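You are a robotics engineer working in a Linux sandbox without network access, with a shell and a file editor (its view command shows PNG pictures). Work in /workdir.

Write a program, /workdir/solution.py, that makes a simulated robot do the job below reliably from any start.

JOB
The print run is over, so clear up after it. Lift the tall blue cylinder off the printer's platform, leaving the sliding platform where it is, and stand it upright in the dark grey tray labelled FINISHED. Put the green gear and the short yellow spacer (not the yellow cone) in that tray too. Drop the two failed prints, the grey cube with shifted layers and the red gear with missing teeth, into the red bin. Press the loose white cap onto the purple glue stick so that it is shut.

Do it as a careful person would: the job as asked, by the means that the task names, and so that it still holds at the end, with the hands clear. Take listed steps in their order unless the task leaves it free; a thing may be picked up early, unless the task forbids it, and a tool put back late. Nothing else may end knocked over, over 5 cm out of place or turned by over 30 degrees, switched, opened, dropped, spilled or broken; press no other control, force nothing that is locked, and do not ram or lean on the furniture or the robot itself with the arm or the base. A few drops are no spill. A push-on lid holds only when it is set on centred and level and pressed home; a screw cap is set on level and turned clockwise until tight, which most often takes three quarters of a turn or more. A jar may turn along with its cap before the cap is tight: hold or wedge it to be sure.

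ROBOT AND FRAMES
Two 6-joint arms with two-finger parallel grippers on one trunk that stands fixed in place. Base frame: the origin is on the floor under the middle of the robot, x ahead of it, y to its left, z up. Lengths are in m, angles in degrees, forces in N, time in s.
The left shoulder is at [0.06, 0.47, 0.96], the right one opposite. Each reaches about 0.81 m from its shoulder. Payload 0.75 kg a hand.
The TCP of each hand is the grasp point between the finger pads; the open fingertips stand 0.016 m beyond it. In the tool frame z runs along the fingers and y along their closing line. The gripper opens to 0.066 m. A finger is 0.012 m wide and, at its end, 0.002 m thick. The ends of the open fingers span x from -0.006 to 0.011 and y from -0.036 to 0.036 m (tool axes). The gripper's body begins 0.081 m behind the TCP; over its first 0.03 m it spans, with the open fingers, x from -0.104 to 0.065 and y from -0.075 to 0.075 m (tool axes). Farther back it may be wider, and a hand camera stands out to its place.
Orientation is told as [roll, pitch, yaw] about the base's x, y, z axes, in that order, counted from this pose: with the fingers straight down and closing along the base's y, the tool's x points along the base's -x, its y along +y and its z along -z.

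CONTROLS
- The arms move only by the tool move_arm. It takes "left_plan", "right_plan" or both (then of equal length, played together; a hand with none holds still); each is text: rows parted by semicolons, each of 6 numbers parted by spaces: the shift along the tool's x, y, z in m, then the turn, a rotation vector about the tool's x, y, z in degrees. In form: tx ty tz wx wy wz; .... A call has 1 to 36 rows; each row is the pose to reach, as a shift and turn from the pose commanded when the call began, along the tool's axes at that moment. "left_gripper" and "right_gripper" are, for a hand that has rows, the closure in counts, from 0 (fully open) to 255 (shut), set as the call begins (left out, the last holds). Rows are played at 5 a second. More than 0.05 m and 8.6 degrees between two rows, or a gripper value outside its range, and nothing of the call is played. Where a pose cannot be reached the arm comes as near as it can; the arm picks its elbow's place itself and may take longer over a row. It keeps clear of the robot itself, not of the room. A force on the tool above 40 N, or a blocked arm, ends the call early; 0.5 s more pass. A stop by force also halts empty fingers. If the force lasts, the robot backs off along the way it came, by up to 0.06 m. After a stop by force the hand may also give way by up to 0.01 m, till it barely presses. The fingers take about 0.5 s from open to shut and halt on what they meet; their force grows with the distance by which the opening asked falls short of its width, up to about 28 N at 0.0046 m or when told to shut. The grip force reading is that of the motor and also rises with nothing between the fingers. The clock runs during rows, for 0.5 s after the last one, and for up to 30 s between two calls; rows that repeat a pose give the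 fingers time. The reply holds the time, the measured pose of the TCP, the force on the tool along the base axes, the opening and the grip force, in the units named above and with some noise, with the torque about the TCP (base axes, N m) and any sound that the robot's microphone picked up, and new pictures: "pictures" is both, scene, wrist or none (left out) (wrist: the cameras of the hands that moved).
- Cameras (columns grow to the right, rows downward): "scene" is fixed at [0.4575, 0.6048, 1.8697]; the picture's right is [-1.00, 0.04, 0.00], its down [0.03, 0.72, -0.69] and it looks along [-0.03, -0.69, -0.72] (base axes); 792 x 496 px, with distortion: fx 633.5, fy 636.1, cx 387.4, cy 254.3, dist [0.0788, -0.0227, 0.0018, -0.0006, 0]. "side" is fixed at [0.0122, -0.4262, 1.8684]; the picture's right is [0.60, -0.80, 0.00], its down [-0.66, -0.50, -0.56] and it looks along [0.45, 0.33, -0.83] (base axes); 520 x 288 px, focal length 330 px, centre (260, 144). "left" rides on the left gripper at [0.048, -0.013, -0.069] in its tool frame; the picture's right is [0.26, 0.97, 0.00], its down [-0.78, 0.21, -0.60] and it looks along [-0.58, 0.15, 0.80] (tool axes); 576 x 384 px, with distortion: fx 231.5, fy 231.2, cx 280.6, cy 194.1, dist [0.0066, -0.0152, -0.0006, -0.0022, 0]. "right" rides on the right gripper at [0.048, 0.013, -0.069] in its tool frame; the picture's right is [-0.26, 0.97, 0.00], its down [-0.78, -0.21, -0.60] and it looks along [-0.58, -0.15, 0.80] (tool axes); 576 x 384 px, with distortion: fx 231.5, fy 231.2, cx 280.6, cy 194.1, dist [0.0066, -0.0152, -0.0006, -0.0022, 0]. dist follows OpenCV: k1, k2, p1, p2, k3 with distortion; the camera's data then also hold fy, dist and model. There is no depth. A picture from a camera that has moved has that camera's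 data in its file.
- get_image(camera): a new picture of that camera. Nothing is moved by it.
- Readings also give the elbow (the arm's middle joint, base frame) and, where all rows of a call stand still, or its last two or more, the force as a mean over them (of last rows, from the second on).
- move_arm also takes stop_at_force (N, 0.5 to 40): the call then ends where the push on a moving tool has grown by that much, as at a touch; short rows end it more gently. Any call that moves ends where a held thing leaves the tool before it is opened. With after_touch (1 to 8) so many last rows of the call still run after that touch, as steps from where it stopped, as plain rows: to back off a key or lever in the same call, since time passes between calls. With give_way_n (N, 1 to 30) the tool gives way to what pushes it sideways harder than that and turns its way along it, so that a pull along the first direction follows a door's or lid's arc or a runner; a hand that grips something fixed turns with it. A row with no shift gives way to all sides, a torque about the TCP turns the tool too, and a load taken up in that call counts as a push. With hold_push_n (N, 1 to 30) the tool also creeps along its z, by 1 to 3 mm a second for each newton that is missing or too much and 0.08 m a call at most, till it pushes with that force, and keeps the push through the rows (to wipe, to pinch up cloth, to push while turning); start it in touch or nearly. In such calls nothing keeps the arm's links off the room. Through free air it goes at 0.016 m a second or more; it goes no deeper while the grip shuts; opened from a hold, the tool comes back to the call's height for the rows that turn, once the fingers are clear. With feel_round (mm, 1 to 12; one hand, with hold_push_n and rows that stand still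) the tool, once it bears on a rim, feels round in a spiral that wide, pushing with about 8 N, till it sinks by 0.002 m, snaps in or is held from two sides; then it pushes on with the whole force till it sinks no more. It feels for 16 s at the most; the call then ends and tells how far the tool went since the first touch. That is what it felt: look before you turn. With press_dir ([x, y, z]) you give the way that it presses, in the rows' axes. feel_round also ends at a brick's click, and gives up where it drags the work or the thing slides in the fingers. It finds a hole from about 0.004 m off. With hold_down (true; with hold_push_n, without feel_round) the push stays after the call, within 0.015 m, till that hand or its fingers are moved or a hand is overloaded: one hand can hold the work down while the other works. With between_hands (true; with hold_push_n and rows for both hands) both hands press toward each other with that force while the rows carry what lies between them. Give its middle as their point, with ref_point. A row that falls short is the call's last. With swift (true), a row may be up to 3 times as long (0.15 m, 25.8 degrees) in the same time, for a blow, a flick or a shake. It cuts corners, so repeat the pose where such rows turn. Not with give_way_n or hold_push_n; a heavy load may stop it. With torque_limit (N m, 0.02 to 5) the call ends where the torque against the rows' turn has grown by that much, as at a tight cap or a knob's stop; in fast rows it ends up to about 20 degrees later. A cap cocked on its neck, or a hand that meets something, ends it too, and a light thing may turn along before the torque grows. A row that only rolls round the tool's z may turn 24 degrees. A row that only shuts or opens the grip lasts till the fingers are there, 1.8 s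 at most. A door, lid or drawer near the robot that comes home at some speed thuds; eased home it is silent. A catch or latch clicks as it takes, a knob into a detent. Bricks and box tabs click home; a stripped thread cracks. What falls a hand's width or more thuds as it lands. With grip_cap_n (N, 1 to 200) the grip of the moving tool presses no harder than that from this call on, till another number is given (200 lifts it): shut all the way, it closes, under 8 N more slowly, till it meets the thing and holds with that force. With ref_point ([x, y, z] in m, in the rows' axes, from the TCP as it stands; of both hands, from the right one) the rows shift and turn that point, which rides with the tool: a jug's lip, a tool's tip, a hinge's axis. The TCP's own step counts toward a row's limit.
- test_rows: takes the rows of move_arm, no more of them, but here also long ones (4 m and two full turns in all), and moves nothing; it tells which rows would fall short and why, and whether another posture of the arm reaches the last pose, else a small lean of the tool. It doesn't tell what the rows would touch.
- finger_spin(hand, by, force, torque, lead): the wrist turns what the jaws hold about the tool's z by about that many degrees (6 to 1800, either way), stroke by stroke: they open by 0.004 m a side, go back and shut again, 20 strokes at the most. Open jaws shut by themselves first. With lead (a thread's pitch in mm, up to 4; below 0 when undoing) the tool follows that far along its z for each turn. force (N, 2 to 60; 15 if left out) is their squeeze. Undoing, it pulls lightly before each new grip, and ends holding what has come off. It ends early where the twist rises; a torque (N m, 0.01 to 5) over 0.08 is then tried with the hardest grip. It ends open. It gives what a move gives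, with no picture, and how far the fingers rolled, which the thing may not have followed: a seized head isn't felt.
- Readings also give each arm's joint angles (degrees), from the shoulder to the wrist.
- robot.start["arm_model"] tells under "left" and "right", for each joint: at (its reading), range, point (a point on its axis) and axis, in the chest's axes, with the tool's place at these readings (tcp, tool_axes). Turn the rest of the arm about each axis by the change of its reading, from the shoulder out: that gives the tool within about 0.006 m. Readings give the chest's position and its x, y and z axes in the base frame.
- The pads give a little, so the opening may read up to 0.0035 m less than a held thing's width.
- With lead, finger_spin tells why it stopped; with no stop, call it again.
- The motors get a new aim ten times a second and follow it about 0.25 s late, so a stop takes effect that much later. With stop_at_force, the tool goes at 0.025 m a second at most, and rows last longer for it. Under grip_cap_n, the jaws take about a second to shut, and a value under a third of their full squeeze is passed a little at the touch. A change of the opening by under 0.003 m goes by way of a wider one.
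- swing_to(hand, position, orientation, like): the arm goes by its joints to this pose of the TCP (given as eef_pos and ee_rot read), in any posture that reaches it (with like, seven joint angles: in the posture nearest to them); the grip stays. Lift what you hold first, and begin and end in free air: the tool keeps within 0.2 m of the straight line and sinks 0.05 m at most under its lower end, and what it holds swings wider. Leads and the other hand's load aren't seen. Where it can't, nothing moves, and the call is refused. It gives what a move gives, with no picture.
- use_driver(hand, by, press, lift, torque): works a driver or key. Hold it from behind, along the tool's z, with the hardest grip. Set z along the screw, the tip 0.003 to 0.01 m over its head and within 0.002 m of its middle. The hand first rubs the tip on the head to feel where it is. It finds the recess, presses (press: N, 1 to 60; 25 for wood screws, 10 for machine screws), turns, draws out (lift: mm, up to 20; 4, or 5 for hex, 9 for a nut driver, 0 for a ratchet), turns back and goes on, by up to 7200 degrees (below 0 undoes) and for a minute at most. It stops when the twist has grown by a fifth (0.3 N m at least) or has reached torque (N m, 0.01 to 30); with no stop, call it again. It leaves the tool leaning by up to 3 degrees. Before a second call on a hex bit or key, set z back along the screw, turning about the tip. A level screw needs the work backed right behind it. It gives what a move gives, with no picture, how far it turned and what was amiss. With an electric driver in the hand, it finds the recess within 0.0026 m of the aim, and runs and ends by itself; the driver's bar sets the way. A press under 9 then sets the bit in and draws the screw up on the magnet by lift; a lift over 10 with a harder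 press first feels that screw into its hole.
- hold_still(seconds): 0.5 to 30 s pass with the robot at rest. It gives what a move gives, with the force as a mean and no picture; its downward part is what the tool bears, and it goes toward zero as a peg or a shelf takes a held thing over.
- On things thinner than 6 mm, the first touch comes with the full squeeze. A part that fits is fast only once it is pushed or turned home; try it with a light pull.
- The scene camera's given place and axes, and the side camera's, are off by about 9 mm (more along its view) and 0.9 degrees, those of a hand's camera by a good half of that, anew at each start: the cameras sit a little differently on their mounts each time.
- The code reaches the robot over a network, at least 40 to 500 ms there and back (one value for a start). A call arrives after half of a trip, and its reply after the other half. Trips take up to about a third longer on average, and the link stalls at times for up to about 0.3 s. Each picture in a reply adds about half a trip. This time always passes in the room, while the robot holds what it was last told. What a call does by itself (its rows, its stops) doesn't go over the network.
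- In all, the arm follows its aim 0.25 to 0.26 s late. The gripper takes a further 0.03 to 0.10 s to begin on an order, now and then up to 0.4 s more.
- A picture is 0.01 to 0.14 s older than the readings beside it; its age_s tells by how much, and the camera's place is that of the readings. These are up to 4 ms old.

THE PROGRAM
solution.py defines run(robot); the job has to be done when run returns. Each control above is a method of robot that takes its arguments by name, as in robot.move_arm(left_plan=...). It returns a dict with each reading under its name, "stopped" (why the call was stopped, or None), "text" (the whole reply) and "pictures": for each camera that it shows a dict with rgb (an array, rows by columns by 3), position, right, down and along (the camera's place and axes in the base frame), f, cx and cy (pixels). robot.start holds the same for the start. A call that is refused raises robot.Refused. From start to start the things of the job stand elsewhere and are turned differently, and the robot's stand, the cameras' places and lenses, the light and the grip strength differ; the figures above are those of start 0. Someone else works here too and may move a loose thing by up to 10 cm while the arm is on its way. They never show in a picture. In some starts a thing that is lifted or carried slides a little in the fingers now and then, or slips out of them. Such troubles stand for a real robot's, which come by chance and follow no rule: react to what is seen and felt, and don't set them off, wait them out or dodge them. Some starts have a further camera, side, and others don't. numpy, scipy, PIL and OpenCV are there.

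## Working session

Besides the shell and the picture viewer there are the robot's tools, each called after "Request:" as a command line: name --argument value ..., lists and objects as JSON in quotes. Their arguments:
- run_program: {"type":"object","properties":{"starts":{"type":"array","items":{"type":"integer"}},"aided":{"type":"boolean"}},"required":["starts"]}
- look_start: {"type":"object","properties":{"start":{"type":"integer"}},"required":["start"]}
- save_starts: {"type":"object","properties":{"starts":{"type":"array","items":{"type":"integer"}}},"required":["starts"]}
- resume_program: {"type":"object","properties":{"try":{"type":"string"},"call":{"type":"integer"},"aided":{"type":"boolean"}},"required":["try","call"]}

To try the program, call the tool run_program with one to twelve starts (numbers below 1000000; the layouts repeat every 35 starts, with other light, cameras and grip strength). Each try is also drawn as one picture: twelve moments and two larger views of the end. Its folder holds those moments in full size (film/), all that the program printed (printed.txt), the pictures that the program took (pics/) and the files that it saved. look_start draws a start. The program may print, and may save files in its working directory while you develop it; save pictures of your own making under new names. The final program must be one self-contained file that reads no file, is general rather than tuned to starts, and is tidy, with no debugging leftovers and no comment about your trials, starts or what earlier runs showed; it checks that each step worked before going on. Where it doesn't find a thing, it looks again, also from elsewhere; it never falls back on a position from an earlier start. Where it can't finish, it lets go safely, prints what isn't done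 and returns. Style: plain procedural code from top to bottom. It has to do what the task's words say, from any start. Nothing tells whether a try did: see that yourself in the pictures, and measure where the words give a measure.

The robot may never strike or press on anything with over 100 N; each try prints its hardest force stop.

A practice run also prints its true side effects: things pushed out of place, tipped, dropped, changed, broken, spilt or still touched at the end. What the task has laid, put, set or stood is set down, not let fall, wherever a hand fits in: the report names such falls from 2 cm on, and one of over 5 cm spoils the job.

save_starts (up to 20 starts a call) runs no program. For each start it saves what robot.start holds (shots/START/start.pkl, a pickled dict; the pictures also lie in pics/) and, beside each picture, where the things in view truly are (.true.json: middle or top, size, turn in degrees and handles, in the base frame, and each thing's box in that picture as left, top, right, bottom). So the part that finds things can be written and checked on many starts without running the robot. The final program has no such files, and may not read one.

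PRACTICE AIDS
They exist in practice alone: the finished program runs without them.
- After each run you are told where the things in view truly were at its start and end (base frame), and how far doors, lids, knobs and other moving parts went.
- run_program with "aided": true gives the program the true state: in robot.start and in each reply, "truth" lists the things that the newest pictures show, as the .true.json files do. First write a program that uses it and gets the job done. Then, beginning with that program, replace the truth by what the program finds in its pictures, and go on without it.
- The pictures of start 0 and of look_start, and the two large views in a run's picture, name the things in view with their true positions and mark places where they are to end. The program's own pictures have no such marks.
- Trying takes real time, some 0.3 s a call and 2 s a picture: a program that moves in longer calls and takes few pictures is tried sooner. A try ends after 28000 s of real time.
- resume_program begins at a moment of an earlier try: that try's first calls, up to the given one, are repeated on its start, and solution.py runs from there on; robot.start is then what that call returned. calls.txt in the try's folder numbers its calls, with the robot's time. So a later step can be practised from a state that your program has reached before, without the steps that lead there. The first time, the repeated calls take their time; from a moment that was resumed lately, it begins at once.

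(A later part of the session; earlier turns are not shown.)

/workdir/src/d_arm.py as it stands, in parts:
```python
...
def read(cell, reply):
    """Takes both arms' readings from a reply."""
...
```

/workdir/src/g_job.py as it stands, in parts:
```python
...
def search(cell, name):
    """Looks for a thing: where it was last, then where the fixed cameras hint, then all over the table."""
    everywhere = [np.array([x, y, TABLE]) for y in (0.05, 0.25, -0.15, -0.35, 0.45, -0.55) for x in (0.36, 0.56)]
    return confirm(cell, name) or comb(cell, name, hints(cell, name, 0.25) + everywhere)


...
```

Request:
run_program --starts '[19,20,21,22,23,24,25,26]' --aided true

```text
start 19: the program ran to its end; ended at 258 s after 153 calls; force stops 0; side effects: none; picture: runs/011_start19/film.png
truly, at the start (base frame, m): cylinder middle [0.719, -0.182, 1.113], turned 90.0 degrees; finished tray top [0.523, -0.236, 0.944], turned -95.0 degrees; cube with shifted layers middle [0.557, -0.053, 0.952], turned 115.0 degrees; reject bin middle [0.58, 0.06, 1.002], turned 90.0 degrees; gear with missing teeth middle [0.478, -0.074, 0.948], turned -171.0 degrees; gear middle [0.394, -0.137, 0.948], turned 86.0 degrees; spacer middle [0.408, -0.323, 0.952], turned -62.0 degrees; glue stick middle [0.541, 0.264, 0.982], turned 62.0 degrees; finished tray middle [0.523, -0.236, 0.957], turned -95.0 degrees; glue stick cap middle [0.44, 0.16, 0.954], turned 90.0 degrees; bench scale tare button middle [0.664, 0.39, 0.959], slid to -0.0 (shut 0.0, open 0.002)
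truly, at the end (base frame, m): cylinder middle [0.549, -0.183, 1.013], turned 96.0 degrees; finished tray top [0.523, -0.236, 0.944], turned -95.0 degrees; cube with shifted layers middle [0.572, 0.105, 0.958], turned 117.0 degrees; reject bin middle [0.58, 0.06, 1.002], turned 90.0 degrees; gear with missing teeth middle [0.516, 0.032, 0.952], turned -127.0 degrees; gear middle [0.501, -0.251, 0.952], turned 38.0 degrees; spacer middle [0.555, -0.281, 0.956], turned -73.0 degrees; glue stick middle [0.538, 0.264, 0.982], turned 62.0 degrees; glue stick cap middle [0.538, 0.264, 1.022], turned 106.0 degrees; finished tray middle [0.523, -0.236, 0.957], turned -95.0 degrees; bench scale tare button middle [0.664, 0.39, 0.959], slid to -0.0 (shut 0.0, open 0.002)
truly, parts that move: bench scale tare button slides from 0 (shut) to 2 (open) mm: -0 at the start, -0 to -0 on the way, -0 at the end; print platform slides from 0 (shut) to 160 (open) mm: 0 at the start, 0 to 0 on the way, 0 at the end; upright cable chain slides from -2 (shut) to 168 (open) mm: 0.2 at the start, 0.2 to 0.3 on the way, 0.3 at the end; printer stop key slides from 0 (shut) to 3 (open) mm: -0 at the start, -0 to -0 on the way, -0 at the end; print head slides from -5 (shut) to 125 (open) mm: -0 at the start, -0 to -0 on the way, -0 at the end; printer heat key slides from 0 (shut) to 3 (open) mm: -0 at the start, -0 to -0 on the way, -0 at the end; printer park key slides from 0 (shut) to 3 (open) mm: -0 at the start, -0 to -0 on the way, -0 at the end; filament feed lever turns from 0 (shut) to 60 (open) degrees: -0 at the start, -0 to -0 on the way, -0 at the end
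All done.
calls 154 cpu 21 pics 53 95:litter cube moved 10

start 20: the program ran to its end; ended at 243 s after 159 calls; force stops 0; side effects: none; picture: runs/011_start20/film.png
truly, at the start (base frame, m): cylinder middle [0.719, -0.182, 1.113], turned 90.0 degrees; finished tray top [0.531, -0.2, 0.944], turned 86.0 degrees; cube with shifted layers middle [0.424, -0.006, 0.952], turned 149.0 degrees; reject bin middle [0.58, 0.06, 1.002], turned 90.0 degrees; gear with missing teeth middle [0.377, 0.069, 0.948], turned 74.0 degrees; gear middle [0.375, -0.193, 0.948], turned 13.0 degrees; spacer middle [0.397, -0.378, 0.952], turned 152.0 degrees; glue stick middle [0.62, 0.209, 0.982], turned -171.0 degrees; glue stick cap middle [0.44, 0.16, 0.954], turned 90.0 degrees; finished tray middle [0.531, -0.2, 0.957], turned 86.0 degrees; bench scale tare button middle [0.664, 0.39, 0.959], slid to -0.0 (shut 0.0, open 0.002)
truly, at the end (base frame, m): cylinder middle [0.554, -0.155, 1.013], turned 101.0 degrees; finished tray top [0.529, -0.201, 0.944], turned 85.0 degrees; cube with shifted layers middle [0.673, 0.01, 0.956], turned 69.0 degrees; reject bin middle [0.58, 0.06, 1.002], turned 90.0 degrees; gear with missing teeth middle [0.493, 0.05, 0.952], turned 132.0 degrees; gear middle [0.506, -0.227, 0.952], turned -28.0 degrees; spacer middle [0.561, -0.244, 0.956], turned 154.0 degrees; glue stick middle [0.618, 0.209, 0.982], turned -171.0 degrees; bench scale tare button middle [0.664, 0.39, 0.959], slid to -0.0 (shut 0.0, open 0.002); glue stick cap middle [0.618, 0.209, 1.022], turned 104.0 degrees; finished tray middle [0.529, -0.201, 0.957], turned 85.0 degrees
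truly, parts that move: bench scale tare button slides from 0 (shut) to 2 (open) mm: -0 at the start, -0 to -0 on the way, -0 at the end; print platform slides from 0 (shut) to 160 (open) mm: 0 at the start, 0 to 0 on the way, 0 at the end; upright cable chain slides from -2 (shut) to 168 (open) mm: 0.2 at the start, 0.2 to 0.3 on the way, 0.3 at the end; print head slides from -5 (shut) to 125 (open) mm: -0 at the start, -0 to -0 on the way, -0 at the end; printer stop key slides from 0 (shut) to 3 (open) mm: -0 at the start, -0 to -0 on the way, -0 at the end; printer heat key slides from 0 (shut) to 3 (open) mm: -0 at the start, -0 to -0 on the way, -0 at the end; filament feed lever turns from 0 (shut) to 60 (open) degrees: -0 at the start, -0 to -0 on the way, -0 at the end; printer park key slides from 0 (shut) to 3 (open) mm: -0 at the start, -0 to -0 on the way, -0 at the end
All done.
calls 160 cpu 16 pics 51

start 21: the program ran to its end; ended at 315 s after 161 calls; force stops 0; side effects: none; picture: runs/011_start21/film.png
truly, at the start (base frame, m): cylinder middle [0.669, -0.232, 1.113], turned 90.0 degrees; finished tray top [0.51, -0.25, 0.944], turned 90.0 degrees; cube with shifted layers middle [0.31, -0.137, 0.952], turned -84.0 degrees; reject bin middle [0.53, 0.01, 1.002], turned 90.0 degrees; gear with missing teeth middle [0.32, 0.038, 0.948], turned 82.0 degrees; gear middle [0.375, -0.259, 0.948], turned 2.0 degrees; spacer middle [0.353, -0.193, 0.952], turned 55.0 degrees; glue stick middle [0.516, 0.124, 0.982], turned -29.0 degrees; finished tray middle [0.51, -0.25, 0.957], turned 90.0 degrees; bench scale tare button middle [0.614, 0.34, 0.959], slid to -0.0 (shut 0.0, open 0.002); cone middle [0.633, 0.585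, 0.971], turned 136.0 degrees; glue stick cap middle [0.39, 0.11, 0.954], turned 90.0 degrees; star knob middle [0.633, 0.685, 0.958], turned 116.0 degrees
truly, at the end (base frame, m): cylinder middle [0.533, -0.198, 1.013], turned 99.0 degrees; finished tray top [0.51, -0.25, 0.944], turned 90.0 degrees; cube with shifted layers middle [0.532, 0.049, 0.956], turned -83.0 degrees; reject bin middle [0.53, 0.01, 1.002], turned 90.0 degrees; gear with missing teeth middle [0.469, -0.017, 0.952], turned 39.0 degrees; gear middle [0.488, -0.267, 0.952], turned -35.0 degrees; spacer middle [0.546, -0.293, 0.956], turned -7.0 degrees; glue stick middle [0.513, 0.125, 0.982], turned -28.0 degrees; finished tray middle [0.51, -0.25, 0.957], turned 90.0 degrees; bench scale tare button middle [0.614, 0.34, 0.959], slid to -0.0 (shut 0.0, open 0.002); cone middle [0.633, 0.585, 0.971], turned 136.0 degrees; glue stick cap middle [0.513, 0.125, 1.022], turned 88.0 degrees
truly, parts that move: bench scale tare button slides from 0 (shut) to 2 (open) mm: -0 at the start, -0 to -0 on the way, -0 at the end; print platform slides from 0 (shut) to 160 (open) mm: 0 at the start, 0 to 0 on the way, 0 at the end; printer stop key slides from 0 (shut) to 3 (open) mm: -0 at the start, -0 to -0 on the way, -0 at the end; printer heat key slides from 0 (shut) to 3 (open) mm: -0 at the start, -0 to -0 on the way, -0 at the end; upright cable chain slides from -2 (shut) to 168 (open) mm: 0.2 at the start, 0.2 to 0.3 on the way, 0.3 at the end; print head slides from -5 (shut) to 125 (open) mm: -0 at the start, -0 to -0 on the way, -0 at the end; filament feed lever turns from 0 (shut) to 60 (open) degrees: -0 at the start, -0 to -0 on the way, -0 at the end; printer gantry slides from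 0 (shut) to 168 (open) mm: 0.5 at the start, 0.5 to 0.7 on the way, 0.7 at the end
All done.
calls 162 cpu 20 pics 49

start 22: the program ran to its end; ended at 237 s after 149 calls; force stops 0; side effects: none; picture: runs/011_start22/film.png
truly, at the start (base frame, m): cylinder middle [0.669, -0.132, 1.113], turned 90.0 degrees; finished tray top [0.495, -0.162, 0.944], turned -87.0 degrees; cube with shifted layers middle [0.388, -0.013, 0.952], turned -82.0 degrees; reject bin middle [0.53, 0.11, 1.002], turned 90.0 degrees; gear with missing teeth middle [0.365, 0.129, 0.948], turned 82.0 degrees; gear middle [0.357, -0.135, 0.948], turned -4.0 degrees; spacer middle [0.396, -0.315, 0.952], turned 40.0 degrees; glue stick middle [0.44, 0.33, 0.982], turned 133.0 degrees; glue stick cap middle [0.39, 0.21, 0.954], turned 90.0 degrees; bench scale tare button middle [0.614, 0.44, 0.959], slid to -0.0 (shut 0.0, open 0.002); finished tray middle [0.495, -0.162, 0.957], turned -87.0 degrees; cube with shifted layers middle [0.496, 0.134, 0.956], turned -179.0 degrees; cone middle [0.633, 0.685, 0.971], turned 136.0 degrees
truly, at the end (base frame, m): cylinder middle [0.515, -0.111, 1.013], turned 100.0 degrees; finished tray top [0.495, -0.162, 0.944], turned -87.0 degrees; cube with shifted layers middle [0.556, 0.056, 0.957], turned -23.0 degrees; reject bin middle [0.53, 0.11, 1.002], turned 90.0 degrees; gear with missing teeth middle [0.464, 0.083, 0.952], turned 73.0 degrees; gear middle [0.475, -0.181, 0.952], turned -46.0 degrees; spacer middle [0.533, -0.2, 0.956], turned 37.0 degrees; glue stick middle [0.438, 0.331, 0.982], turned 133.0 degrees; glue stick cap middle [0.438, 0.331, 1.022], turned 108.0 degrees; bench scale tare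 button middle [0.614, 0.44, 0.959], slid to -0.0 (shut 0.0, open 0.002); finished tray middle [0.495, -0.162, 0.957], turned -87.0 degrees
truly, parts that move: bench scale tare button slides from 0 (shut) to 2 (open) mm: -0 at the start, -0 to -0 on the way, -0 at the end; printer print key slides from 0 (shut) to 3 (open) mm: -0 at the start, -0 to -0 on the way, -0 at the end; printer home key slides from 0 (shut) to 3 (open) mm: -0 at the start, -0 to -0 on the way, -0 at the end; print platform slides from 0 (shut) to 160 (open) mm: 0 at the start, 0 to 0 on the way, 0 at the end; printer stop key slides from 0 (shut) to 3 (open) mm: -0 at the start, -0 to -0 on the way, -0 at the end; upright cable chain slides from -2 (shut) to 168 (open) mm: 0.2 at the start, 0.2 to 0.3 on the way, 0.3 at the end; print head slides from -5 (shut) to 125 (open) mm: -0 at the start, -0 to -0 on the way, -0 at the end; printer heat key slides from 0 (shut) to 3 (open) mm: -0 at the start, -0 to -0 on the way, -0 at the end
All done.
calls 150 cpu 16 pics 48

start 23: the program ran to its end; ended at 235 s after 147 calls; force stops 0; side effects: none; picture: runs/011_start23/film.png
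truly, at the start (base frame, m): cylinder middle [0.669, -0.232, 1.113], turned 90.0 degrees; finished tray top [0.498, -0.222, 0.944], turned -90.0 degrees; cube with shifted layers middle [0.37, -0.092, 0.952], turned 90.0 degrees; reject bin middle [0.53, 0.01, 1.002], turned 90.0 degrees; gear with missing teeth middle [0.33, 0.002, 0.948], turned 30.0 degrees; gear middle [0.358, -0.201, 0.948], turned 26.0 degrees; spacer middle [0.39, -0.381, 0.952], turned -180.0 degrees; glue stick middle [0.429, 0.313, 0.982], turned -130.0 degrees; finished tray middle [0.498, -0.222, 0.957], turned -90.0 degrees; bench scale tare button middle [0.614, 0.34, 0.959], slid to -0.0 (shut 0.0, open 0.002); cone middle [0.633, 0.585, 0.971], turned 136.0 degrees; glue stick cap middle [0.39, 0.11, 0.954], turned 90.0 degrees; star knob middle [0.633, 0.685, 0.958], turned 116.0 degrees
truly, at the end (base frame, m): cylinder middle [0.527, -0.168, 1.013], turned 100.0 degrees; finished tray top [0.498, -0.223, 0.944], turned -90.0 degrees; cube with shifted layers middle [0.526, -0.043, 0.957], turned -16.0 degrees; reject bin middle [0.53, 0.01, 1.002], turned 90.0 degrees; gear with missing teeth middle [0.463, -0.013, 0.952], turned 19.0 degrees; gear middle [0.477, -0.239, 0.952], turned -20.0 degrees; spacer middle [0.533, -0.265, 0.956], turned 180.0 degrees; glue stick middle [0.43, 0.312, 0.982], turned -128.0 degrees; glue stick cap middle [0.43, 0.312, 1.022], turned 118.0 degrees; finished tray middle [0.498, -0.223, 0.957], turned -90.0 degrees; bench scale tare button middle [0.614, 0.34, 0.959], slid to -0.0 (shut 0.0, open 0.002); cone middle [0.633, 0.585, 0.971], turned 136.0 degrees
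truly, parts that move: bench scale tare button slides from 0 (shut) to 2 (open) mm: -0 at the start, -0 to -0 on the way, -0 at the end; print platform slides from 0 (shut) to 160 (open) mm: 0 at the start, 0 to 0 on the way, -0 at the end; printer stop key slides from 0 (shut) to 3 (open) mm: -0 at the start, -0 to -0 on the way, -0 at the end; printer heat key slides from 0 (shut) to 3 (open) mm: -0 at the start, -0 to -0 on the way, -0 at the end; upright cable chain slides from -2 (shut) to 168 (open) mm: 0.2 at the start, 0.2 to 0.2 on the way, 0.2 at the end; print head slides from -5 (shut) to 125 (open) mm: -0 at the start, -0 to -0 on the way, -0 at the end; filament feed lever turns from 0 (shut) to 60 (open) degrees: -0 at the start, -0 to -0 on the way, -0 at the end; printer gantry slides from 0 (shut) to 168 (open) mm: 0.5 at the start, 0.5 to 0.6 on the way, 0.6 at the end
All done.
calls 148 cpu 16 pics 47

start 24: the program ran to its end; ended at 284 s after 143 calls; force stops 0; side effects: none; picture: runs/011_start24/film.png
truly, at the start (base frame, m): cylinder middle [0.669, -0.332, 1.113], turned 90.0 degrees; finished tray top [0.51, -0.35, 0.944], turned 90.0 degrees; cube with shifted layers middle [0.375, -0.21, 0.952], turned -166.0 degrees; reject bin middle [0.53, -0.09, 1.002], turned 90.0 degrees; gear with missing teeth middle [0.346, -0.115, 0.948], turned 47.0 degrees; gear middle [0.35, -0.342, 0.948], turned -161.0 degrees; spacer middle [0.372, -0.435, 0.952], turned 162.0 degrees; glue stick middle [0.466, 0.07, 0.982], turned -98.0 degrees; finished tray middle [0.51, -0.35, 0.957], turned 90.0 degrees; cone middle [0.633, 0.485, 0.971], turned 136.0 degrees; star knob middle [0.633, 0.585, 0.958], turned 116.0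 degrees; sample tray middle [0.665, 0.535, 0.955], turned 87.0 degrees; print platform middle [0.689, -0.332, 1.036], slid to 0.0 (shut 0.0, open 0.16); bench scale tare button middle [0.614, 0.24, 0.959], slid to -0.0 (shut 0.0, open 0.002); gear middle [0.695, 0.485, 0.952], turned 162.0 degrees
truly, at the end (base frame, m): cylinder middle [0.533, -0.297, 1.013], turned 97.0 degrees; finished tray top [0.51, -0.35, 0.944], turned 90.0 degrees; cube with shifted layers middle [0.588, -0.046, 0.958], turned 10.0 degrees; reject bin middle [0.53, -0.09, 1.002], turned 90.0 degrees; gear middle [0.488, -0.368, 0.952], turned 175.0 degrees; spacer middle [0.544, -0.391, 0.956], turned 170.0 degrees; glue stick middle [0.467, 0.07, 0.982], turned -98.0 degrees; finished tray middle [0.51, -0.35, 0.957], turned 90.0 degrees; cone middle [0.633, 0.485, 0.971], turned 136.0 degrees; star knob middle [0.633, 0.585, 0.958], turned 116.0 degrees; sample tray middle [0.665, 0.535, 0.955], turned 87.0 degrees; bench scale tare button middle [0.614, 0.24, 0.959], slid to -0.0 (shut 0.0, open 0.002); print platform middle [0.689, -0.332, 1.036], slid to 0.0 (shut 0.0, open 0.16)
truly, parts that move: print platform slides from 0 (shut) to 160 (open) mm: 0 at the start, 0 to 0 on the way, 0 at the end; bench scale tare button slides from 0 (shut) to 2 (open) mm: -0 at the start, -0 to -0 on the way, -0 at the end; printer stop key slides from 0 (shut) to 3 (open) mm: -0 at the start, -0 to -0 on the way, -0 at the end; printer print key slides from 0 (shut) to 3 (open) mm: -0 at the start, -0 to -0 on the way, -0 at the end; printer home key slides from 0 (shut) to 3 (open) mm: -0 at the start, -0 to -0 on the way, -0 at the end; printer park key slides from 0 (shut) to 3 (open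) mm: -0 at the start, -0 to -0 on the way, -0 at the end; upright cable chain slides from -2 (shut) to 168 (open) mm: 0.2 at the start, 0.2 to 0.3 on the way, 0.3 at the end; print head slides from -5 (shut) to 125 (open) mm: -0 at the start, -0 to -0 on the way, -0 at the end
All done.
calls 144 cpu 15 pics 47

start 25: the program ran to its end; ended at 450 s after 324 calls; force stops 0; side effects: none; picture: runs/011_start25/film.png
truly, at the start (base frame, m): cylinder middle [0.669, -0.382, 1.113], turned 90.0 degrees; finished tray top [0.51, -0.4, 0.944], turned 90.0 degrees; cube with shifted layers middle [0.348, -0.271, 0.952], turned 37.0 degrees; reject bin middle [0.53, -0.14, 1.002], turned 90.0 degrees; gear with missing teeth middle [0.352, -0.183, 0.948], turned -5.0 degrees; gear middle [0.373, -0.35, 0.948], turned 24.0 degrees; spacer middle [0.375, -0.529, 0.952], turned 153.0 degrees; glue stick middle [0.559, 0.028, 0.982], turned 118.0 degrees; finished tray middle [0.51, -0.4, 0.957], turned 90.0 degrees; cone middle [0.633, 0.435, 0.971], turned 136.0 degrees; star knob middle [0.633, 0.535, 0.958], turned 116.0 degrees; print platform middle [0.689, -0.382, 1.036], slid to 0.0 (shut 0.0, open 0.16); sample tray middle [0.665, 0.485, 0.955], turned 87.0 degrees; gear middle [0.695, 0.435, 0.952], turned 162.0 degrees; test cube middle [0.695, 0.535, 0.956], turned 163.0 degrees
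truly, at the end (base frame, m): cylinder middle [0.541, -0.347, 1.013], turned 96.0 degrees; finished tray top [0.51, -0.4, 0.944], turned 90.0 degrees; reject bin middle [0.53, -0.14, 1.002], turned 90.0 degrees; gear middle [0.49, -0.417, 0.952], turned 9.0 degrees; spacer middle [0.548, -0.443, 0.956], turned 173.0 degrees; glue stick middle [0.561, 0.026, 0.982], turned 119.0 degrees; finished tray middle [0.51, -0.4, 0.957], turned 90.0 degrees; cone middle [0.633, 0.435, 0.971], turned 136.0 degrees; star knob middle [0.633, 0.535, 0.958], turned 116.0 degrees; print platform middle [0.689, -0.382, 1.036], slid to 0.0 (shut 0.0, open 0.16); sample tray middle [0.665, 0.485, 0.955], turned 87.0 degrees
truly, parts that move: print platform slides from 0 (shut) to 160 (open) mm: 0 at the start, 0 to 0 on the way, 0 at the end; bench scale tare button slides from 0 (shut) to 2 (open) mm: -0 at the start, -0 to -0 on the way, -0 at the end; printer stop key slides from 0 (shut) to 3 (open) mm: -0 at the start, -0 to -0 on the way, -0 at the end; printer heat key slides from 0 (shut) to 3 (open) mm: -0 at the start, -0 to -0 on the way, -0 at the end; printer print key slides from 0 (shut) to 3 (open) mm: -0 at the start, -0 to -0 on the way, -0 at the end; printer home key slides from 0 (shut) to 3 (open) mm: -0 at the start, -0 to -0 on the way, -0 at the end; printer park key slides from 0 (shut) to 3 (open) mm: -0 at the start, -0 to -0 on the way, -0 at the end; upright cable chain slides from -2 (shut) to 168 (open) mm: 0.2 at the start, 0.2 to 0.2 on the way, 0.2 at the end
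All done.
calls 325 cpu 18 pics 96

start 26: the program ran to its end; ended at 213 s after 140 calls; force stops 0; side effects: none; picture: runs/011_start26/film.png
truly, at the start (base frame, m): cylinder middle [0.619, -0.382, 1.113], turned 90.0 degrees; finished tray top [0.46, -0.4, 0.944], turned 90.0 degrees; cube with shifted layers middle [0.271, -0.221, 0.952], turned 27.0 degrees; reject bin middle [0.48, -0.14, 1.002], turned 90.0 degrees; gear with missing teeth middle [0.305, -0.15, 0.948], turned 54.0 degrees; gear middle [0.313, -0.344, 0.948], turned -84.0 degrees; spacer middle [0.269, -0.458, 0.952], turned 101.0 degrees; glue stick middle [0.472, 0.134, 0.982], turned 46.0 degrees; finished tray middle [0.46, -0.4, 0.957], turned 90.0 degrees; cone middle [0.583, 0.435, 0.971], turned 136.0 degrees; star knob middle [0.583, 0.535, 0.958], turned 116.0 degrees; print platform middle [0.639, -0.382, 1.036], slid to 0.0 (shut 0.0, open 0.16); sample tray middle [0.615, 0.485, 0.955], turned 87.0 degrees; gear middle [0.645, 0.435, 0.952], turned 162.0 degrees; test cube middle [0.645, 0.535, 0.956], turned 163.0 degrees; cube with shifted layers middle [0.446, -0.116, 0.956], turned -179.0 degrees
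truly, at the end (base frame, m): cylinder middle [0.485, -0.346, 1.013], turned 98.0 degrees; finished tray top [0.46, -0.4, 0.944], turned 90.0 degrees; cube with shifted layers middle [0.51, -0.1, 0.957], turned 50.0 degrees; reject bin middle [0.48, -0.14, 1.002], turned 90.0 degrees; gear with missing teeth middle [0.412, -0.169, 0.952], turned 50.0 degrees; gear middle [0.439, -0.417, 0.952], turned -100.0 degrees; spacer middle [0.497, -0.431, 0.956], turned 108.0 degrees; glue stick middle [0.473, 0.134, 0.982], turned 46.0 degrees; finished tray middle [0.46, -0.4, 0.957], turned 90.0 degrees; cone middle [0.583, 0.435, 0.971], turned 136.0 degrees; star knob middle [0.583, 0.535, 0.958], turned 116.0 degrees; print platform middle [0.639, -0.382, 1.036], slid to 0.0 (shut 0.0, open 0.16); sample tray middle [0.615, 0.485, 0.955], turned 87.0 degrees; glue stick cap middle [0.473, 0.134, 1.022], turned 103.0 degrees; gear middle [0.645, 0.435, 0.952], turned 162.0 degrees; test cube middle [0.645, 0.535, 0.956], turned 163.0 degrees
truly, parts that move: print platform slides from 0 (shut) to 160 (open) mm: 0 at the start, 0 to 0 on the way, 0 at the end; bench scale tare button slides from 0 (shut) to 2 (open) mm: -0 at the start, -0 to -0 on the way, -0 at the end; printer stop key slides from 0 (shut) to 3 (open) mm: -0 at the start, -0 to -0 on the way, -0 at the end; printer heat key slides from 0 (shut) to 3 (open) mm: -0 at the start, -0 to -0 on the way, -0 at the end; printer print key slides from 0 (shut) to 3 (open) mm: -0 at the start, -0 to -0 on the way, -0 at the end; printer home key slides from 0 (shut) to 3 (open) mm: -0 at the start, -0 to -0 on the way, -0 at the end; upright cable chain slides from -2 (shut) to 168 (open) mm: 0.2 at the start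, 0.2 to 0.3 on the way, 0.3 at the end; print head slides from -5 (shut) to 125 (open) mm: -0 at the start, -0 to -0 on the way, -0 at the end
All done.
calls 141 cpu 16 pics 47
```

```bash
cd /workdir && grep "see_to" runs/011_start25/trace.txt | grep -v "==" | tr '\n' ';'; echo; sed -n '/== see_to cap/,$p' runs/011_start25/trace.txt | cut -c1-200 | head -48
```

```text
 33  see_to cylinder -> True; 51  see_to green gear -> True; 72  see_to spacer -> True; 92  see_to cube -> True;110  see_to red gear -> True;322  see_to cap -> True;
110  == see_to cap
110   == search stick
110    == confirm stick
111     travel left True [ 491.   86. 1112.] tilt 30 miss 9 q [-38  29  45  -4  78  -5]
112     see left want stick OK [-9.2  5.5  0.5] bin,sti 
112    confirm stick -> True
112   search stick -> True
112   plan cap ('stick', 'left', 45, 14, 22)
113   gap 55.6 -> 56.1
114   travel left True [ 359.    9. 1009.] tilt 45 miss 8 q [-52  13  95 -19  30  15]
115   see left want cap OK [-5.5  3.  -0.1] bin,cap,sti 
116   slide True [375. -16. 983.] miss [-4.1  4.9 -2.9] 0.8 F [-13.  14.  -2.]
117   see left want cap OK [-4.4  2.9  0. ] bin,cap,sti 
118   slide True [384. -34. 963.] miss [ 0.  -0.4  0.3] 0.9 F [-11.  15.   0.]
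119   gap 0.0 -> 26.1
120   slide True [385. -35. 983.] miss [-1.1  1.2 -2.3] 0.9 F [  0.   1. -11.]
121   slide True [ 379.  -22. 1012.] miss [ 0.8 -0.2  0.6] 0.2 F [ 14. -18.  -1.]
122   see left want None   bin,cap,sti load [14.6 -0.  17.7] [-3.1  3.7  0.2] lean 0.1/0
123   travel left True [ 554.   30. 1077.] tilt 45 miss 2 q [-39  36  44  -5  58  -7]
124   see left want stick OK [-2.7 -0.5  0.3] cap,sti load [14.4 -0.  17.4] [ 1.2 -2.1 -1.4] lean 0.5/1
129   slide True [ 555.   29. 1069.] miss [ 1.2  1.5 -1.9] 0.5 F [-14.  12.  -4.] rel [  1.2   1.6 105.1] [ -2.    3.  106.5]
130   see left want stick OK [-2.3 -0.7  0.3] cap,sti load [14.3 -0.  17.1] [ 0.5 -1.8 -1.9] lean 0.4/1
131   slide True [ 555.   29. 1054.] miss [0.3 0.7 0. ] 0.1 F [ 27. -22.   8.] rel [ 0.3  0.7 92. ] [-2.   2.  94.5]
132   slide True [ 555.   29. 1046.] miss [0.3 0.1 4.5] 0.2 F [ 25. -20.   7.] rel [ 0.3  0.1 88.5] [-2.   1.  90.5]
133   slide True [ 555.   29. 1040.] miss [ 0.2 -0.1  5.5] 0.5 F [ 25. -20.   8.] rel [ 0.3 -0.2 83.5] [-2.   1.  84.5]
134   slide True [ 555.   29. 1034.] miss [ 1.7 -2.5 11.3] 1.8 F [ 13. -11.  16.] rel [ 2.3 -3.  83.3] [-1.   0.  84.5]
135   slide True [ 555.   29. 1030.] miss [ 3.  -3.2 15.1] 2.4 F [ 15. -12.  19.] rel [ 3.7 -3.7 83.2] [-1.   0.  83.5]
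136   slide True [ 555.   29. 1025.] miss [ 3.4 -3.7 19.7] 2.9 F [ 13. -11.  18.] rel [ 4.2 -4.4 82.8] [-1.   0.  83.5]
137   slide True [ 555.   29. 1060.] miss [ 0.7 -1.  -0.2] 0.1 F [-24.  19. -11.] rel [ 0.8 -1.  97.8] [-2.   1.  98.5]
138   travel left True [ 555.   29. 1076.] tilt 46 miss 8 q [-39  36  45  -5  56  -7]
139   see left want stick OK [-1.9 -1.   0.3] cap,sti load [14.2 -0.  17. ] [ 0.8 -1.2 -1.4] lean 0.6/1
140   slide True [ 555.   28. 1069.] miss [-1.  -0.6 -0.1] 0.2 F [ 27. -21.   9.] rel [ -1.   -0.5 106.9] [ -4.    0.  109.5]
141   see left want stick OK [-1.8 -1.   0.3] cap,sti load [14.1 -0.  16.8] [ 0.9 -1.4 -2.1] lean 0.2/1
144   slide True [ 556.   28. 1054.] miss [ 0.5 -0.  -0.7] 0.2 F [ 5. -6.  8.] rel [ 0.6 -0.  91.3] [-2.   1.  92.5]
145   slide True [ 556.   28. 1046.] miss [0.9 0.5 0.3] 0.1 F [ 27. -21.   7.] rel [ 0.9  0.5 84.3] [-1.   1.  86.5]
146   slide True [ 556.   28. 1040.] miss [0.7 0.3 5.6] 0.6 F [ 25. -20.   9.] rel [ 0.9  0.1 83.6] [-1.   2.  84.5]
147   slide True [ 556.   28. 1034.] miss [ 1.4 -1.6 11.4] 1.9 F [ 18. -16.  18.] rel [ 2.  -2.  83.5] [-1.   1.  83.5]
148   slide True [ 556.   28. 1030.] miss [ 0.1 -0.1 15.1] 1.7 F [ 19. -16.  19.] rel [ 0.6 -0.6 83.2] [-1.   2.  84.5]
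149   slide True [ 556.   28. 1025.] miss [ 2.1 -1.5 20.2] 2.8 F [ 5. -5. 15.] rel [ 2.9 -2.2 83.3] [-1.   2.  83.5]
150   slide True [ 556.   28. 1060.] miss [0.3 1.4 1.7] 0.2 F [-24.  19. -11.] rel [ 0.4  1.4 99.7] [ -2.    4.  100.5]
151   travel left True [ 556.   28. 1076.] tilt 46 miss 3 q [-39  37  43  -5  58  -7]
152   see left want stick OK [-1.6 -0.2  0.3] cap,sti load [14.1 -0.  16.7] [ 1.  -2.  -0.8] lean 0.1/1
155   slide True [ 556.   28. 1069.] miss [ 0.8  0.2 -1. ] 0.3 F [ 27. -21.   8.] rel [  0.8   0.2 106. ] [ -1.    2.  106.5]
156   see left want stick OK [-1.4 -0.3  0.3] cap,sti load [14.1 -0.  16.6] [ 0.6 -1.5 -1.5] lean 0.2/0
161   slide True [ 556.   28. 1053.] miss [-0.3 -0.   1.5] 0.4 F [10. -7. -2.] rel [-0.1 -0.1 93.6] [-2.   2.  95.5]
162   slide True [ 556.   28. 1045.] miss [-1.5 -1.2  3. ] 0.3 F [ 4. -4.  8.] rel [-1.5 -1.3 87. ] [-3.   1.  87.5]
163   slide True [ 556.   28. 1039.] miss [ 0.3 -2.1  6.4] 0.9 F [ 13. -11.  14.] rel [ 0.6 -2.3 84.4] [-2.   0.  84.5]
164   slide True [ 556.   28. 1033.] miss [ 0.7 -1.6 11.8] 1.7 F [ 18. -16.  18.] rel [ 1.2 -2.  83.9] [-3.   0.  84.5]
```

```bash
cd /workdir && sed -n '/== see_to green/,/see_to spacer ->/p' runs/011_start20/trace.txt | cut -c1-170 | grep -v "^ *[0-9]* *gap" | head -48
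```

```text
 33  == see_to green gear
 33   plan green gear ('tray', 'right', 20, 14, 23)
 34   travel right True [ 371. -205. 1022.] tilt 20 miss 3 q [ 39  -4 104   2  64  -1]
 35   see right want green gear OK [13.4  3.8  0.1] bin,cyl,gre,tra 
 36   slide True [ 381. -195.  987.] miss [-0.7  1.6  1.9] 0.2 F [1. 2. 7.]
 37   see right want green gear OK [13.8  4.2  0.1] bin,cyl,gre,tra 
 38   slide True [ 389. -189.  961.] miss [-0.5  1.1  0.5] 0.2 F [1. 2. 7.]
 40   slide True [ 389. -187.  981.] miss [ 1.2 -0.2  0.7] 0.1 F [  1.   1. -10.]
 41   slide True [ 384. -192. 1015.] miss [ 0.2 -1.2 -0.4] 0.4 F [  1.  -1. -10.]
 42   see right want None   bin,cyl,gre,tra load [ 7.9 -0.  19.1] [14.4  3.1  0.5] lean 0.2/0
 43   travel right True [ 521. -219. 1015.] tilt 20 miss 1 q [31 21 72 -8 75 33]
 44   see right want tray MISSING [14.4  6.3  0.4] gre load [ 7.9 -0.  18.9] [13.3  6.8 -0. ] lean 0.2/0
 45   see scene want tray OK [13.9  6.3  0.4] bin,cap,cub,cyl,red,spa,sti,tra 
 46   slide True [ 520. -219.  976.] miss [-0.1 -1.1  0.2] 0.4 F [3. 2. 6.]
 47   slide True [ 520. -219.  959.] miss [ 1.5 -0.   5.1] 0.6 F [ 9.  5. 16.]
 49   slide True [ 522. -219. 1004.] miss [ 0.8  2.3 -1. ] 0.4 F [  0.  -0. -10.]
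 50   slide True [ 511. -219. 1033.] miss [ 0.6 -1.1  0.1] 0.3 F [-0. -0. -9.]
 50   == search green gear
 50    == confirm green gear
 51     travel right True [ 498. -232. 1100.] tilt 10 miss 1 q [ 27  23  50   3 101  -2]
 52     see right want green gear OK [13.5  7.7 -0. ] cub,cyl,gre,tra 
 52    confirm green gear -> True
 52   search green gear -> True
 52  see_to green gear -> True
 52  == see_to spacer
 52   plan spacer ('tray', 'right', 15, 14, 21)
 53   travel right True [ 399. -379. 1023.] tilt 15 miss 2 q [ 13 -12 111   3  70  -2]
 54   see right want spacer OK [17.1  3.5 -0. ] spa 
 55   slide True [ 408. -376.  988.] miss [-0.1 -2.5 -0.6] 0.3 F [1. 1. 7.]
 56   see right want spacer OK [17.1  3.7 -0. ] spa 
 57   slide True [ 415. -374.  961.] miss [-0.7 -0.8 -0.1] 0.2 F [ 2. -0.  8.]
 59   slide True [ 414. -374.  979.] miss [-1.   1.5  1.1] 0.3 F [  2.  -0. -10.]
 60   slide True [ 409. -376. 1014.] miss [-0.2 -0.  -1.2] 0.2 F [  1.   0. -10.]
 61   see right want None   spa load [ 4.8  0.  18.9] [17.6  3.5 -0.2] lean 0.2/0
 62   travel right True [ 575. -238. 1013.] tilt 15 miss 4 q [23 33 51  0 86  8]
 63   see right want tray MISSING [13.2  7.4  0.4] spa load [ 4.8  0.  18.8] [14.6  7.7 -1.5] lean 0.4/1
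 64   see scene want tray OK [12.9  7.5  0.4] bin,cap,cub,cyl,gre,red,sti,tra 
 65   slide True [ 575. -238.  975.] miss [-1.1 -0.9  0.2] 0.5 F [27. 11.  4.]
 66   slide True [ 575. -238.  958.] miss [0.7 2.5 3.6] 1.0 F [ 6.  2. 12.]
 68   slide True [ 576. -236. 1002.] miss [-2.6  1.3 -2.7] 0.6 F [ -2.  -0. -10.]
 69   slide True [ 568. -238. 1031.] miss [0.8 1.3 0.4] 0.4 F [ -1.  -0. -10.]
 69   == search spacer
 69    == confirm spacer
 71     travel right True [ 529. -257. 1097.] tilt 20 miss 4 q [22 18 60  3 87 -2]
 72     see right want spacer OK [13.8  8.8  0.1] cyl,gre,spa,tra 
 72    confirm spacer -> True
 72   search spacer -> True
 72  see_to spacer -> True
```

```bash
cd /workdir && sed -n '/== see_to cap/,$p' runs/011_start25/trace.txt | cut -c1-200 | grep -n "rel \|plan\|heard" | awk '{ $1=""; print }' | grep -v "1069\.\]\|106[0-9]\.\]\|1025\.\]\|102[3-9]\.\]" | sed 's/slide True//; s/miss//' | tail -42 | cut -c1-150; for s in 21 24; do grep "rel " runs/011_start$s/trace.txt | cut -c1-160; echo; done
```

```text
  [ 556. 28. 1046.]  [0.9 0.5 0.3] 0.1 F [ 27. -21. 7.] rel [ 0.9 0.5 84.3] [-1. 1. 86.5]
  [ 556. 28. 1040.]  [0.7 0.3 5.6] 0.6 F [ 25. -20. 9.] rel [ 0.9 0.1 83.6] [-1. 2. 84.5]
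  [ 556. 28. 1034.]  [ 1.4 -1.6 11.4] 1.9 F [ 18. -16. 18.] rel [ 2. -2. 83.5] [-1. 1. 83.5]
  [ 556. 28. 1030.]  [ 0.1 -0.1 15.1] 1.7 F [ 19. -16. 19.] rel [ 0.6 -0.6 83.2] [-1. 2. 84.5]
  [ 556. 28. 1053.]  [-0.3 -0. 1.5] 0.4 F [10. -7. -2.] rel [-0.1 -0.1 93.6] [-2. 2. 95.5]
  [ 556. 28. 1045.]  [-1.5 -1.2 3. ] 0.3 F [ 4. -4. 8.] rel [-1.5 -1.3 87. ] [-3. 1. 87.5]
  [ 556. 28. 1039.]  [ 0.3 -2.1 6.4] 0.9 F [ 13. -11. 14.] rel [ 0.6 -2.3 84.4] [-2. 0. 84.5]
  [ 556. 28. 1033.]  [ 0.7 -1.6 11.8] 1.7 F [ 18. -16. 18.] rel [ 1.2 -2. 83.9] [-3. 0. 84.5]
  [ 556. 28. 1059.]  [ 0.9 0.2 -0.1] 0.6 F [-25. 19. -10.] rel [ 1.1 0.1 97.9] [-2. 3. 98.5]
  [ 557. 28. 1053.]  [ 0.9 -0.4 0.1] 0.2 F [-24. 20. -10.] rel [ 1. -0.4 92.1] [-2. 1. 92.5]
  [ 557. 28. 1045.]  [-0.4 -0.7 1.2] 0.2 F [ 28. -22. 8.] rel [-0.3 -0.7 85.2] [-3. 1. 86.5]
  [ 557. 28. 1039.]  [-0.8 -0.6 6.6] 0.5 F [ 25. -20. 8.] rel [-0.5 -0.8 84.6] [-3. 1. 85.5]
  [ 557. 28. 1033.]  [ 1.4 -2.2 12.4] 1.7 F [ 0. -1. 11.] rel [ 2. -2.6 84.5] [-2. 0. 84.5]
  [ 557. 28. 1059.]  [-0.8 -1.3 0.3] 0.2 F [-23. 20. -10.] rel [-0.7 -1.3 98.3] [-3. 1. 98.5]
 plan cap ('stick', 'left', 50, 14, 22)
  [ 556. 28. 1070.]  [ 0.1 -1.3 -0.1] 0.2 F [ -3. 2. -10.] rel [ 0.1 -1.4 106.9] [ -3. -1. 107.5]
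  [ 556. 28. 1070.]  [-0.3 -0.1 -1.4] 0.2 F [ 22. -19. 8.] rel [ -0.3 -0. 105.6] [ -3. 1. 105.5]
  [ 556. 28. 1055.]  [-0.1 0.2 0.5] 0.2 F [ 20. -18. 6.] rel [-0.1 0.2 92.5] [-2. 1. 93.5]
  [ 556. 28. 1047.]  [-0.2 -0.1 2.3] 0.1 F [ 20. -15. 6.] rel [-0.2 -0.1 86.3] [-2. 1. 87.5]
  [ 556. 28. 1041.]  [ 0.7 -1.3 6.1] 1.0 F [ 7. -7. 12.] rel [ 1. -1.5 84.2] [-2. 1. 84.5]
  [ 556. 28. 1035.]  [ 2. -1.9 12.1] 1.9 F [ 13. -11. 17.] rel [ 2.6 -2.3 84.2] [-1. 0. 83.5]
  [ 556. 28. 1031.]  [ 2.5 -1.3 15.7] 2.6 F [-1. 1. 11.] rel [ 3.4 -1.9 83.9] [-1. 0. 83.5]
  [ 556. 28. 1070.]  [-0.2 0.4 -0.1] 0.1 F [-4. 3. 3.] rel [ -0.2 0.5 106.9] [ -3. 4. 107.5]
  [ 557. 27. 1071.]  [-1.1 0.5 3.3] 0.4 F [ 22. -18. 6.] rel [ -1. 0.4 110.3] [ -4. 3. 111.5]
  [ 557. 27. 1056.]  [-0.4 -1.2 -2. ] 0.4 F [ 23. -20. 5.] rel [-0.4 -1.2 90. ] [-3. 1. 91.5]
  [ 557. 27. 1048.]  [ 0.3 -0.4 2.7] 0.3 F [ 25. -21. 7.] rel [ 0.5 -0.4 86.7] [-2. 1. 87.5]
  [ 557. 27. 1042.]  [-0.1 -0.4 6.5] 0.7 F [ 24. -21. 8.] rel [ 0.1 -0.5 84.5] [-2. 2. 85.5]
  [ 557. 27. 1036.]  [ 1.1 -0.7 12.6] 1.1 F [ 5. -4. 11.] rel [ 1.5 -0.9 84.7] [-2. 1. 84.5]
  [ 557. 27. 1032.]  [ 2.4 -2.2 15.9] 2.3 F [ 0. -2. 9.] rel [ 3.2 -2.7 84. ] [-2. 1. 83.5]
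 plan cap ('stick', 'left', 50, 14, 22)
  [ 556. 28. 1070.]  [ 0.1 -0.6 0.3] 0.2 F [ 3. -3. -4.] rel [ 0.1 -0.5 107.3] [ -2. 1. 107.5]
  [ 556. 28. 1070.]  [-0.2 -0. -0.4] 0.2 F [ 17. -13. 4.] rel [ -0.3 0. 106.6] [ -2. 2. 107.5]
  [ 557. 28. 1055.]  [-0.4 0. -1.5] 0.2 F [ 8. -7. 7.] rel [-0.5 0.1 90.5] [-2. 2. 91.5]
  [ 557. 28. 1047.]  [0.4 0.6 1.6] 0.3 F [ 6. -6. 8.] rel [ 0.5 0.8 85.6] [-1. 2. 86.5]
  [ 557. 28. 1041.]  [ 1. -0.9 6. ] 0.7 F [ 4. -4. 8.] rel [ 1.2 -1. 84. ] [-1. 2. 83.5]
  [ 557. 28. 1035.]  [ 1.6 -1.8 11.2] 1.4 F [ 16. -15. 16.] rel [ 2. -2.2 83.3] [-1. 1. 83.5]
  [ 557. 28. 1031.]  [ 1.4 -0.6 6.7] 0.9 F [ 2. -3. 4.] rel [ 1.6 -0.7 74.7] [-1. 1. 74.5]
  [ 557. 28. 1021.]  [ 1.6 -0.4 10.6] 1.0 F [10. -7. 11.] rel [ 1.9 -0.6 68.7] [-1. 1. 69.5]
  [ 557. 28. 1015.]  [ 2.2 -1.3 16.3] 1.7 F [11. -8. 15.] rel [ 2.8 -1.6 68.5] [ 0. 0. 69.5]
 !! heard: snap
  [ 557. 28. 1008.]  [ 2.8 -2.1 22.5] 2.6 F [ 15. -11. 18.] rel [ 3.5 -2.8 67.7] [ 0. 0. 68.5]
  [ 557. 28. 1031.]  [ 1.8 -1.3 0.3] 0.1 F [-21. 18. -7.] rel [ 1.9 -1.3 68.3] [-1. 0. 68.5]
137   slide False [ 516.  126. 1072.] miss [ 0.4 -0.6  5.1] 0.9 F [ 13. -11.   3.] rel [  0.7  -0.8 112.1] [ -1.   -1.  113.5]
143   slide True [ 516.  126. 1056.] miss [ 1.3 -1.4 -1.4] 0.3 F [ 20. -14.   8.] rel [ 1.4 -1.4 90.6] [ 0.  -2.  91.5]
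144   slide True [ 516.  126. 1048.] miss [ 0.3 -0.7  0.8] 0.1 F [ 21. -14.   7.] rel [ 0.2 -0.7 84.8] [-1.  -1.  85.5]
145   slide True [ 516.  126. 1042.] miss [-0.2 -0.1  6.8] 0.7 F [ 19. -13.   9.] rel [ 0.1 -0.3 84.8] [-1.   0.  84.5]
146   slide True [ 516.  126. 1036.] miss [0.2 0.5 1.8] 0.4 F [ 3. -2.  8.] rel [ 0.2  0.5 73.8] [-1.   0.  73.5]
147   slide True [ 516.  126. 1032.] miss [0.5 0.4 1.2] 0.4 F [10. -6. 10.] rel [ 0.6  0.4 69.2] [-1.   0.  70.5]
148   slide True [ 516.  126. 1027.] miss [ 1.6 -0.8  6. ] 0.9 F [14. -9. 15.] rel [ 1.8 -1.  69. ] [ 0.   0.  68.5]
149   slide True [ 516.  126. 1022.] miss [ 1.7 -0.9 10. ] 1.4 F [14. -9. 18.] rel [ 2.1 -1.3 68. ] [ 0.  -1.  68.5]
150   slide True [ 516.  126. 1032.] miss [-0.5  0.4  0.7] 0.3 F [-17.  13.  -7.] rel [-0.5  0.4 68.7] [ 0.  -1.  68.5]

125   slide True [ 464.   72. 1072.] miss [-0.5 -0.2 -0.5] 0.4 F [ 10. -11.   2.] rel [ -0.5  -0.3 106.5] [  0.   -1.  106.5]
128   slide True [ 463.   72. 1057.] miss [ 0.2  0.3 -0.2] 0.1 F [ 15. -15.   6.] rel [ 0.1  0.3 91.8] [ 0.   0.  93.5]
129   slide True [ 463.   72. 1049.] miss [ 0.3  0.5 -0.6] 0.1 F [ 15. -16.   5.] rel [ 0.2  0.5 83.4] [ 0.   0.  84.5]
130   slide True [ 463.   72. 1043.] miss [-0.1  0.6 -1.4] 0.2 F [ 16. -16.   5.] rel [-0.2  0.7 76.6] [ 0.   0.  77.5]
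131   slide True [ 463.   72. 1037.] miss [ 0.   0.8 -0.9] 0.2 F [ 15. -16.   4.] rel [-0.1  0.9 71.1] [ 0.   0.  71.5]
132   slide True [ 463.   72. 1033.] miss [0.1 0.6 1. ] 0.1 F [ 14. -15.   6.] rel [ 0.   0.6 69. ] [ 0.   0.  70.5]
133   slide True [ 463.   72. 1028.] miss [ 1.2 -0.5  5.4] 0.8 F [ 5. -6. 12.] rel [ 1.4 -0.8 68.4] [ 0.   0.  68.5]
134   slide True [ 463.   72. 1023.] miss [ 1.5 -1.1  9.5] 1.4 F [ 8. -8. 16.] rel [ 1.8 -1.6 67.5] [ 0.  -1.  68.5]
135   slide True [ 463.   72. 1033.] miss [0.3 0.  0.3] 0.3 F [-13.  14.  -7.] rel [ 0.3 -0.1 68.3] [ 0.  -1.  68.5]
```

```bash
cd /workdir && cat > tools/caperr.py <<'E'
import glob,re,sys,numpy as np
np.set_printoptions(suppress=True,precision=1,linewidth=200)
A=[]
for d in sorted(sum([glob.glob('runs/'+p) for p in sys.argv[1:]],[])):
    T=open(d+'/trace.txt').read().split('\n');rows=[];tilt=None;goal=None
    for l in T:
        m=re.search(r'travel left.*tilt (\d+)',l)
        if m and not rows: tilt=int(m.group(1))
        if ' rel ' in l:
            v=[np.array(x.split(),float) for x in re.findall(r'\[([^\]]*)\]',l)];rows.append(np.r_[v[0],v[1],v[3],v[4]])
    if not rows: continue
    R=np.array(rows);a=np.arctan2(R[0,1]-470,R[0,0]-60);M=np.array([[np.cos(a),np.sin(a)],[-np.sin(a),np.cos(a)]])
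    free=(R[:,11]>86)&(R[:,11]<100)
    if not free.any(): free=R[:,11]>86
    e=(R[free,6:9]-R[free,9:12]).mean(0);e[:2]=M@e[:2]
    stall=(R[:,11]>82)&(R[:,11]<86)&(R[:,5]>4);A.append(e)
    print(d[5:],tilt,'est-true rad/lat/z',e,'stalls',stall.sum(),(R[stall,9:11]@M.T).mean(0) if stall.any() else '','first',M@R[np.argmax(R[:,11]<88),9:11])
print(np.mean(A,0),np.std(A,0))
E
python3 tools/caperr.py '009_*' '010_*' '011_*'
```

```text
009_start10 55 est-true rad/lat/z [-0.8  0.3 -0.2] stalls 0  first [ 3.6 -0. ]
009_start11 30 est-true rad/lat/z [-0.  -0.5  1.2] stalls 0  first [-0.1  1.4]
009_start12 30 est-true rad/lat/z [ 0.4 -0.6  0.9] stalls 0  first [-0.4  0.9]
009_start13 30 est-true rad/lat/z [ 0.4 -0.4  0.1] stalls 0  first [-0.5  0.8]
009_start14 55 est-true rad/lat/z [-0.6  0.3 -0.2] stalls 0  first [-0.1 -1.4]
009_start15 30 est-true rad/lat/z [ 0.5  0.7 -0.9] stalls 0  first [-0.7 -0.7]
009_start16 40 est-true rad/lat/z [ 1.  -1.6 -1.1] stalls 6 [0.5 1.6] first [-0.9  2.1]
009_start17 40 est-true rad/lat/z [-1.8  0.3 -0.7] stalls 3 [ 3.1 -0.1] first [2.2 0.2]
009_start19 31 est-true rad/lat/z [0.9 0.3 0. ] stalls 0  first [-0.9 -0.4]
009_start7 30 est-true rad/lat/z [ 1.7  1.5 -0.7] stalls 0  first [-0.9 -0.4]
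010_start10 50 est-true rad/lat/z [ 0.1 -0.5 -0. ] stalls 3 [3.1 0.8] first [1.7 1.1]
010_start17 45 est-true rad/lat/z [-3.  -0.3 -0.7] stalls 3 [3.8 0.8] first [3.9 1.2]
010_start18 30 est-true rad/lat/z [ 0.5  1.  -0.6] stalls 0  first [-0.7 -0.7]
010_start7 30 est-true rad/lat/z [ 1.9  0.9 -1.1] stalls 1 [-0.5 -1.3] first [-1.8 -0.8]
011_start19 30 est-true rad/lat/z [ 0.6  0.5 -0.5] stalls 0  first [-0.5 -1.3]
011_start20 35 est-true rad/lat/z [-0.6  0.9 -0.1] stalls 1 [ 0.8 -1.8] first [ 0.4 -0.9]
011_start21 31 est-true rad/lat/z [ 0.8  1.3 -0.9] stalls 1 [-0.8 -0.6] first [-0.2 -1.4]
011_start22 30 est-true rad/lat/z [-0.1 -0.7  0.1] stalls 0  first [0.9 0.3]
011_start23 30 est-true rad/lat/z [-1.   0.   0.7] stalls 0  first [0.9 0.4]
011_start24 30 est-true rad/lat/z [-0.1  0.3 -1.7] stalls 0  first [0. 0.]
011_start25 45 est-true rad/lat/z [ 2.8  0.3 -1.1] stalls 25 [-1.7 -0.4] first [-2.2 -0.6]
011_start26 30 est-true rad/lat/z [-0.3 -0.3  2.1] stalls 0  first [-0.6  0.8]
[ 0.1  0.2 -0.3] [1.2 0.7 0.9]
```

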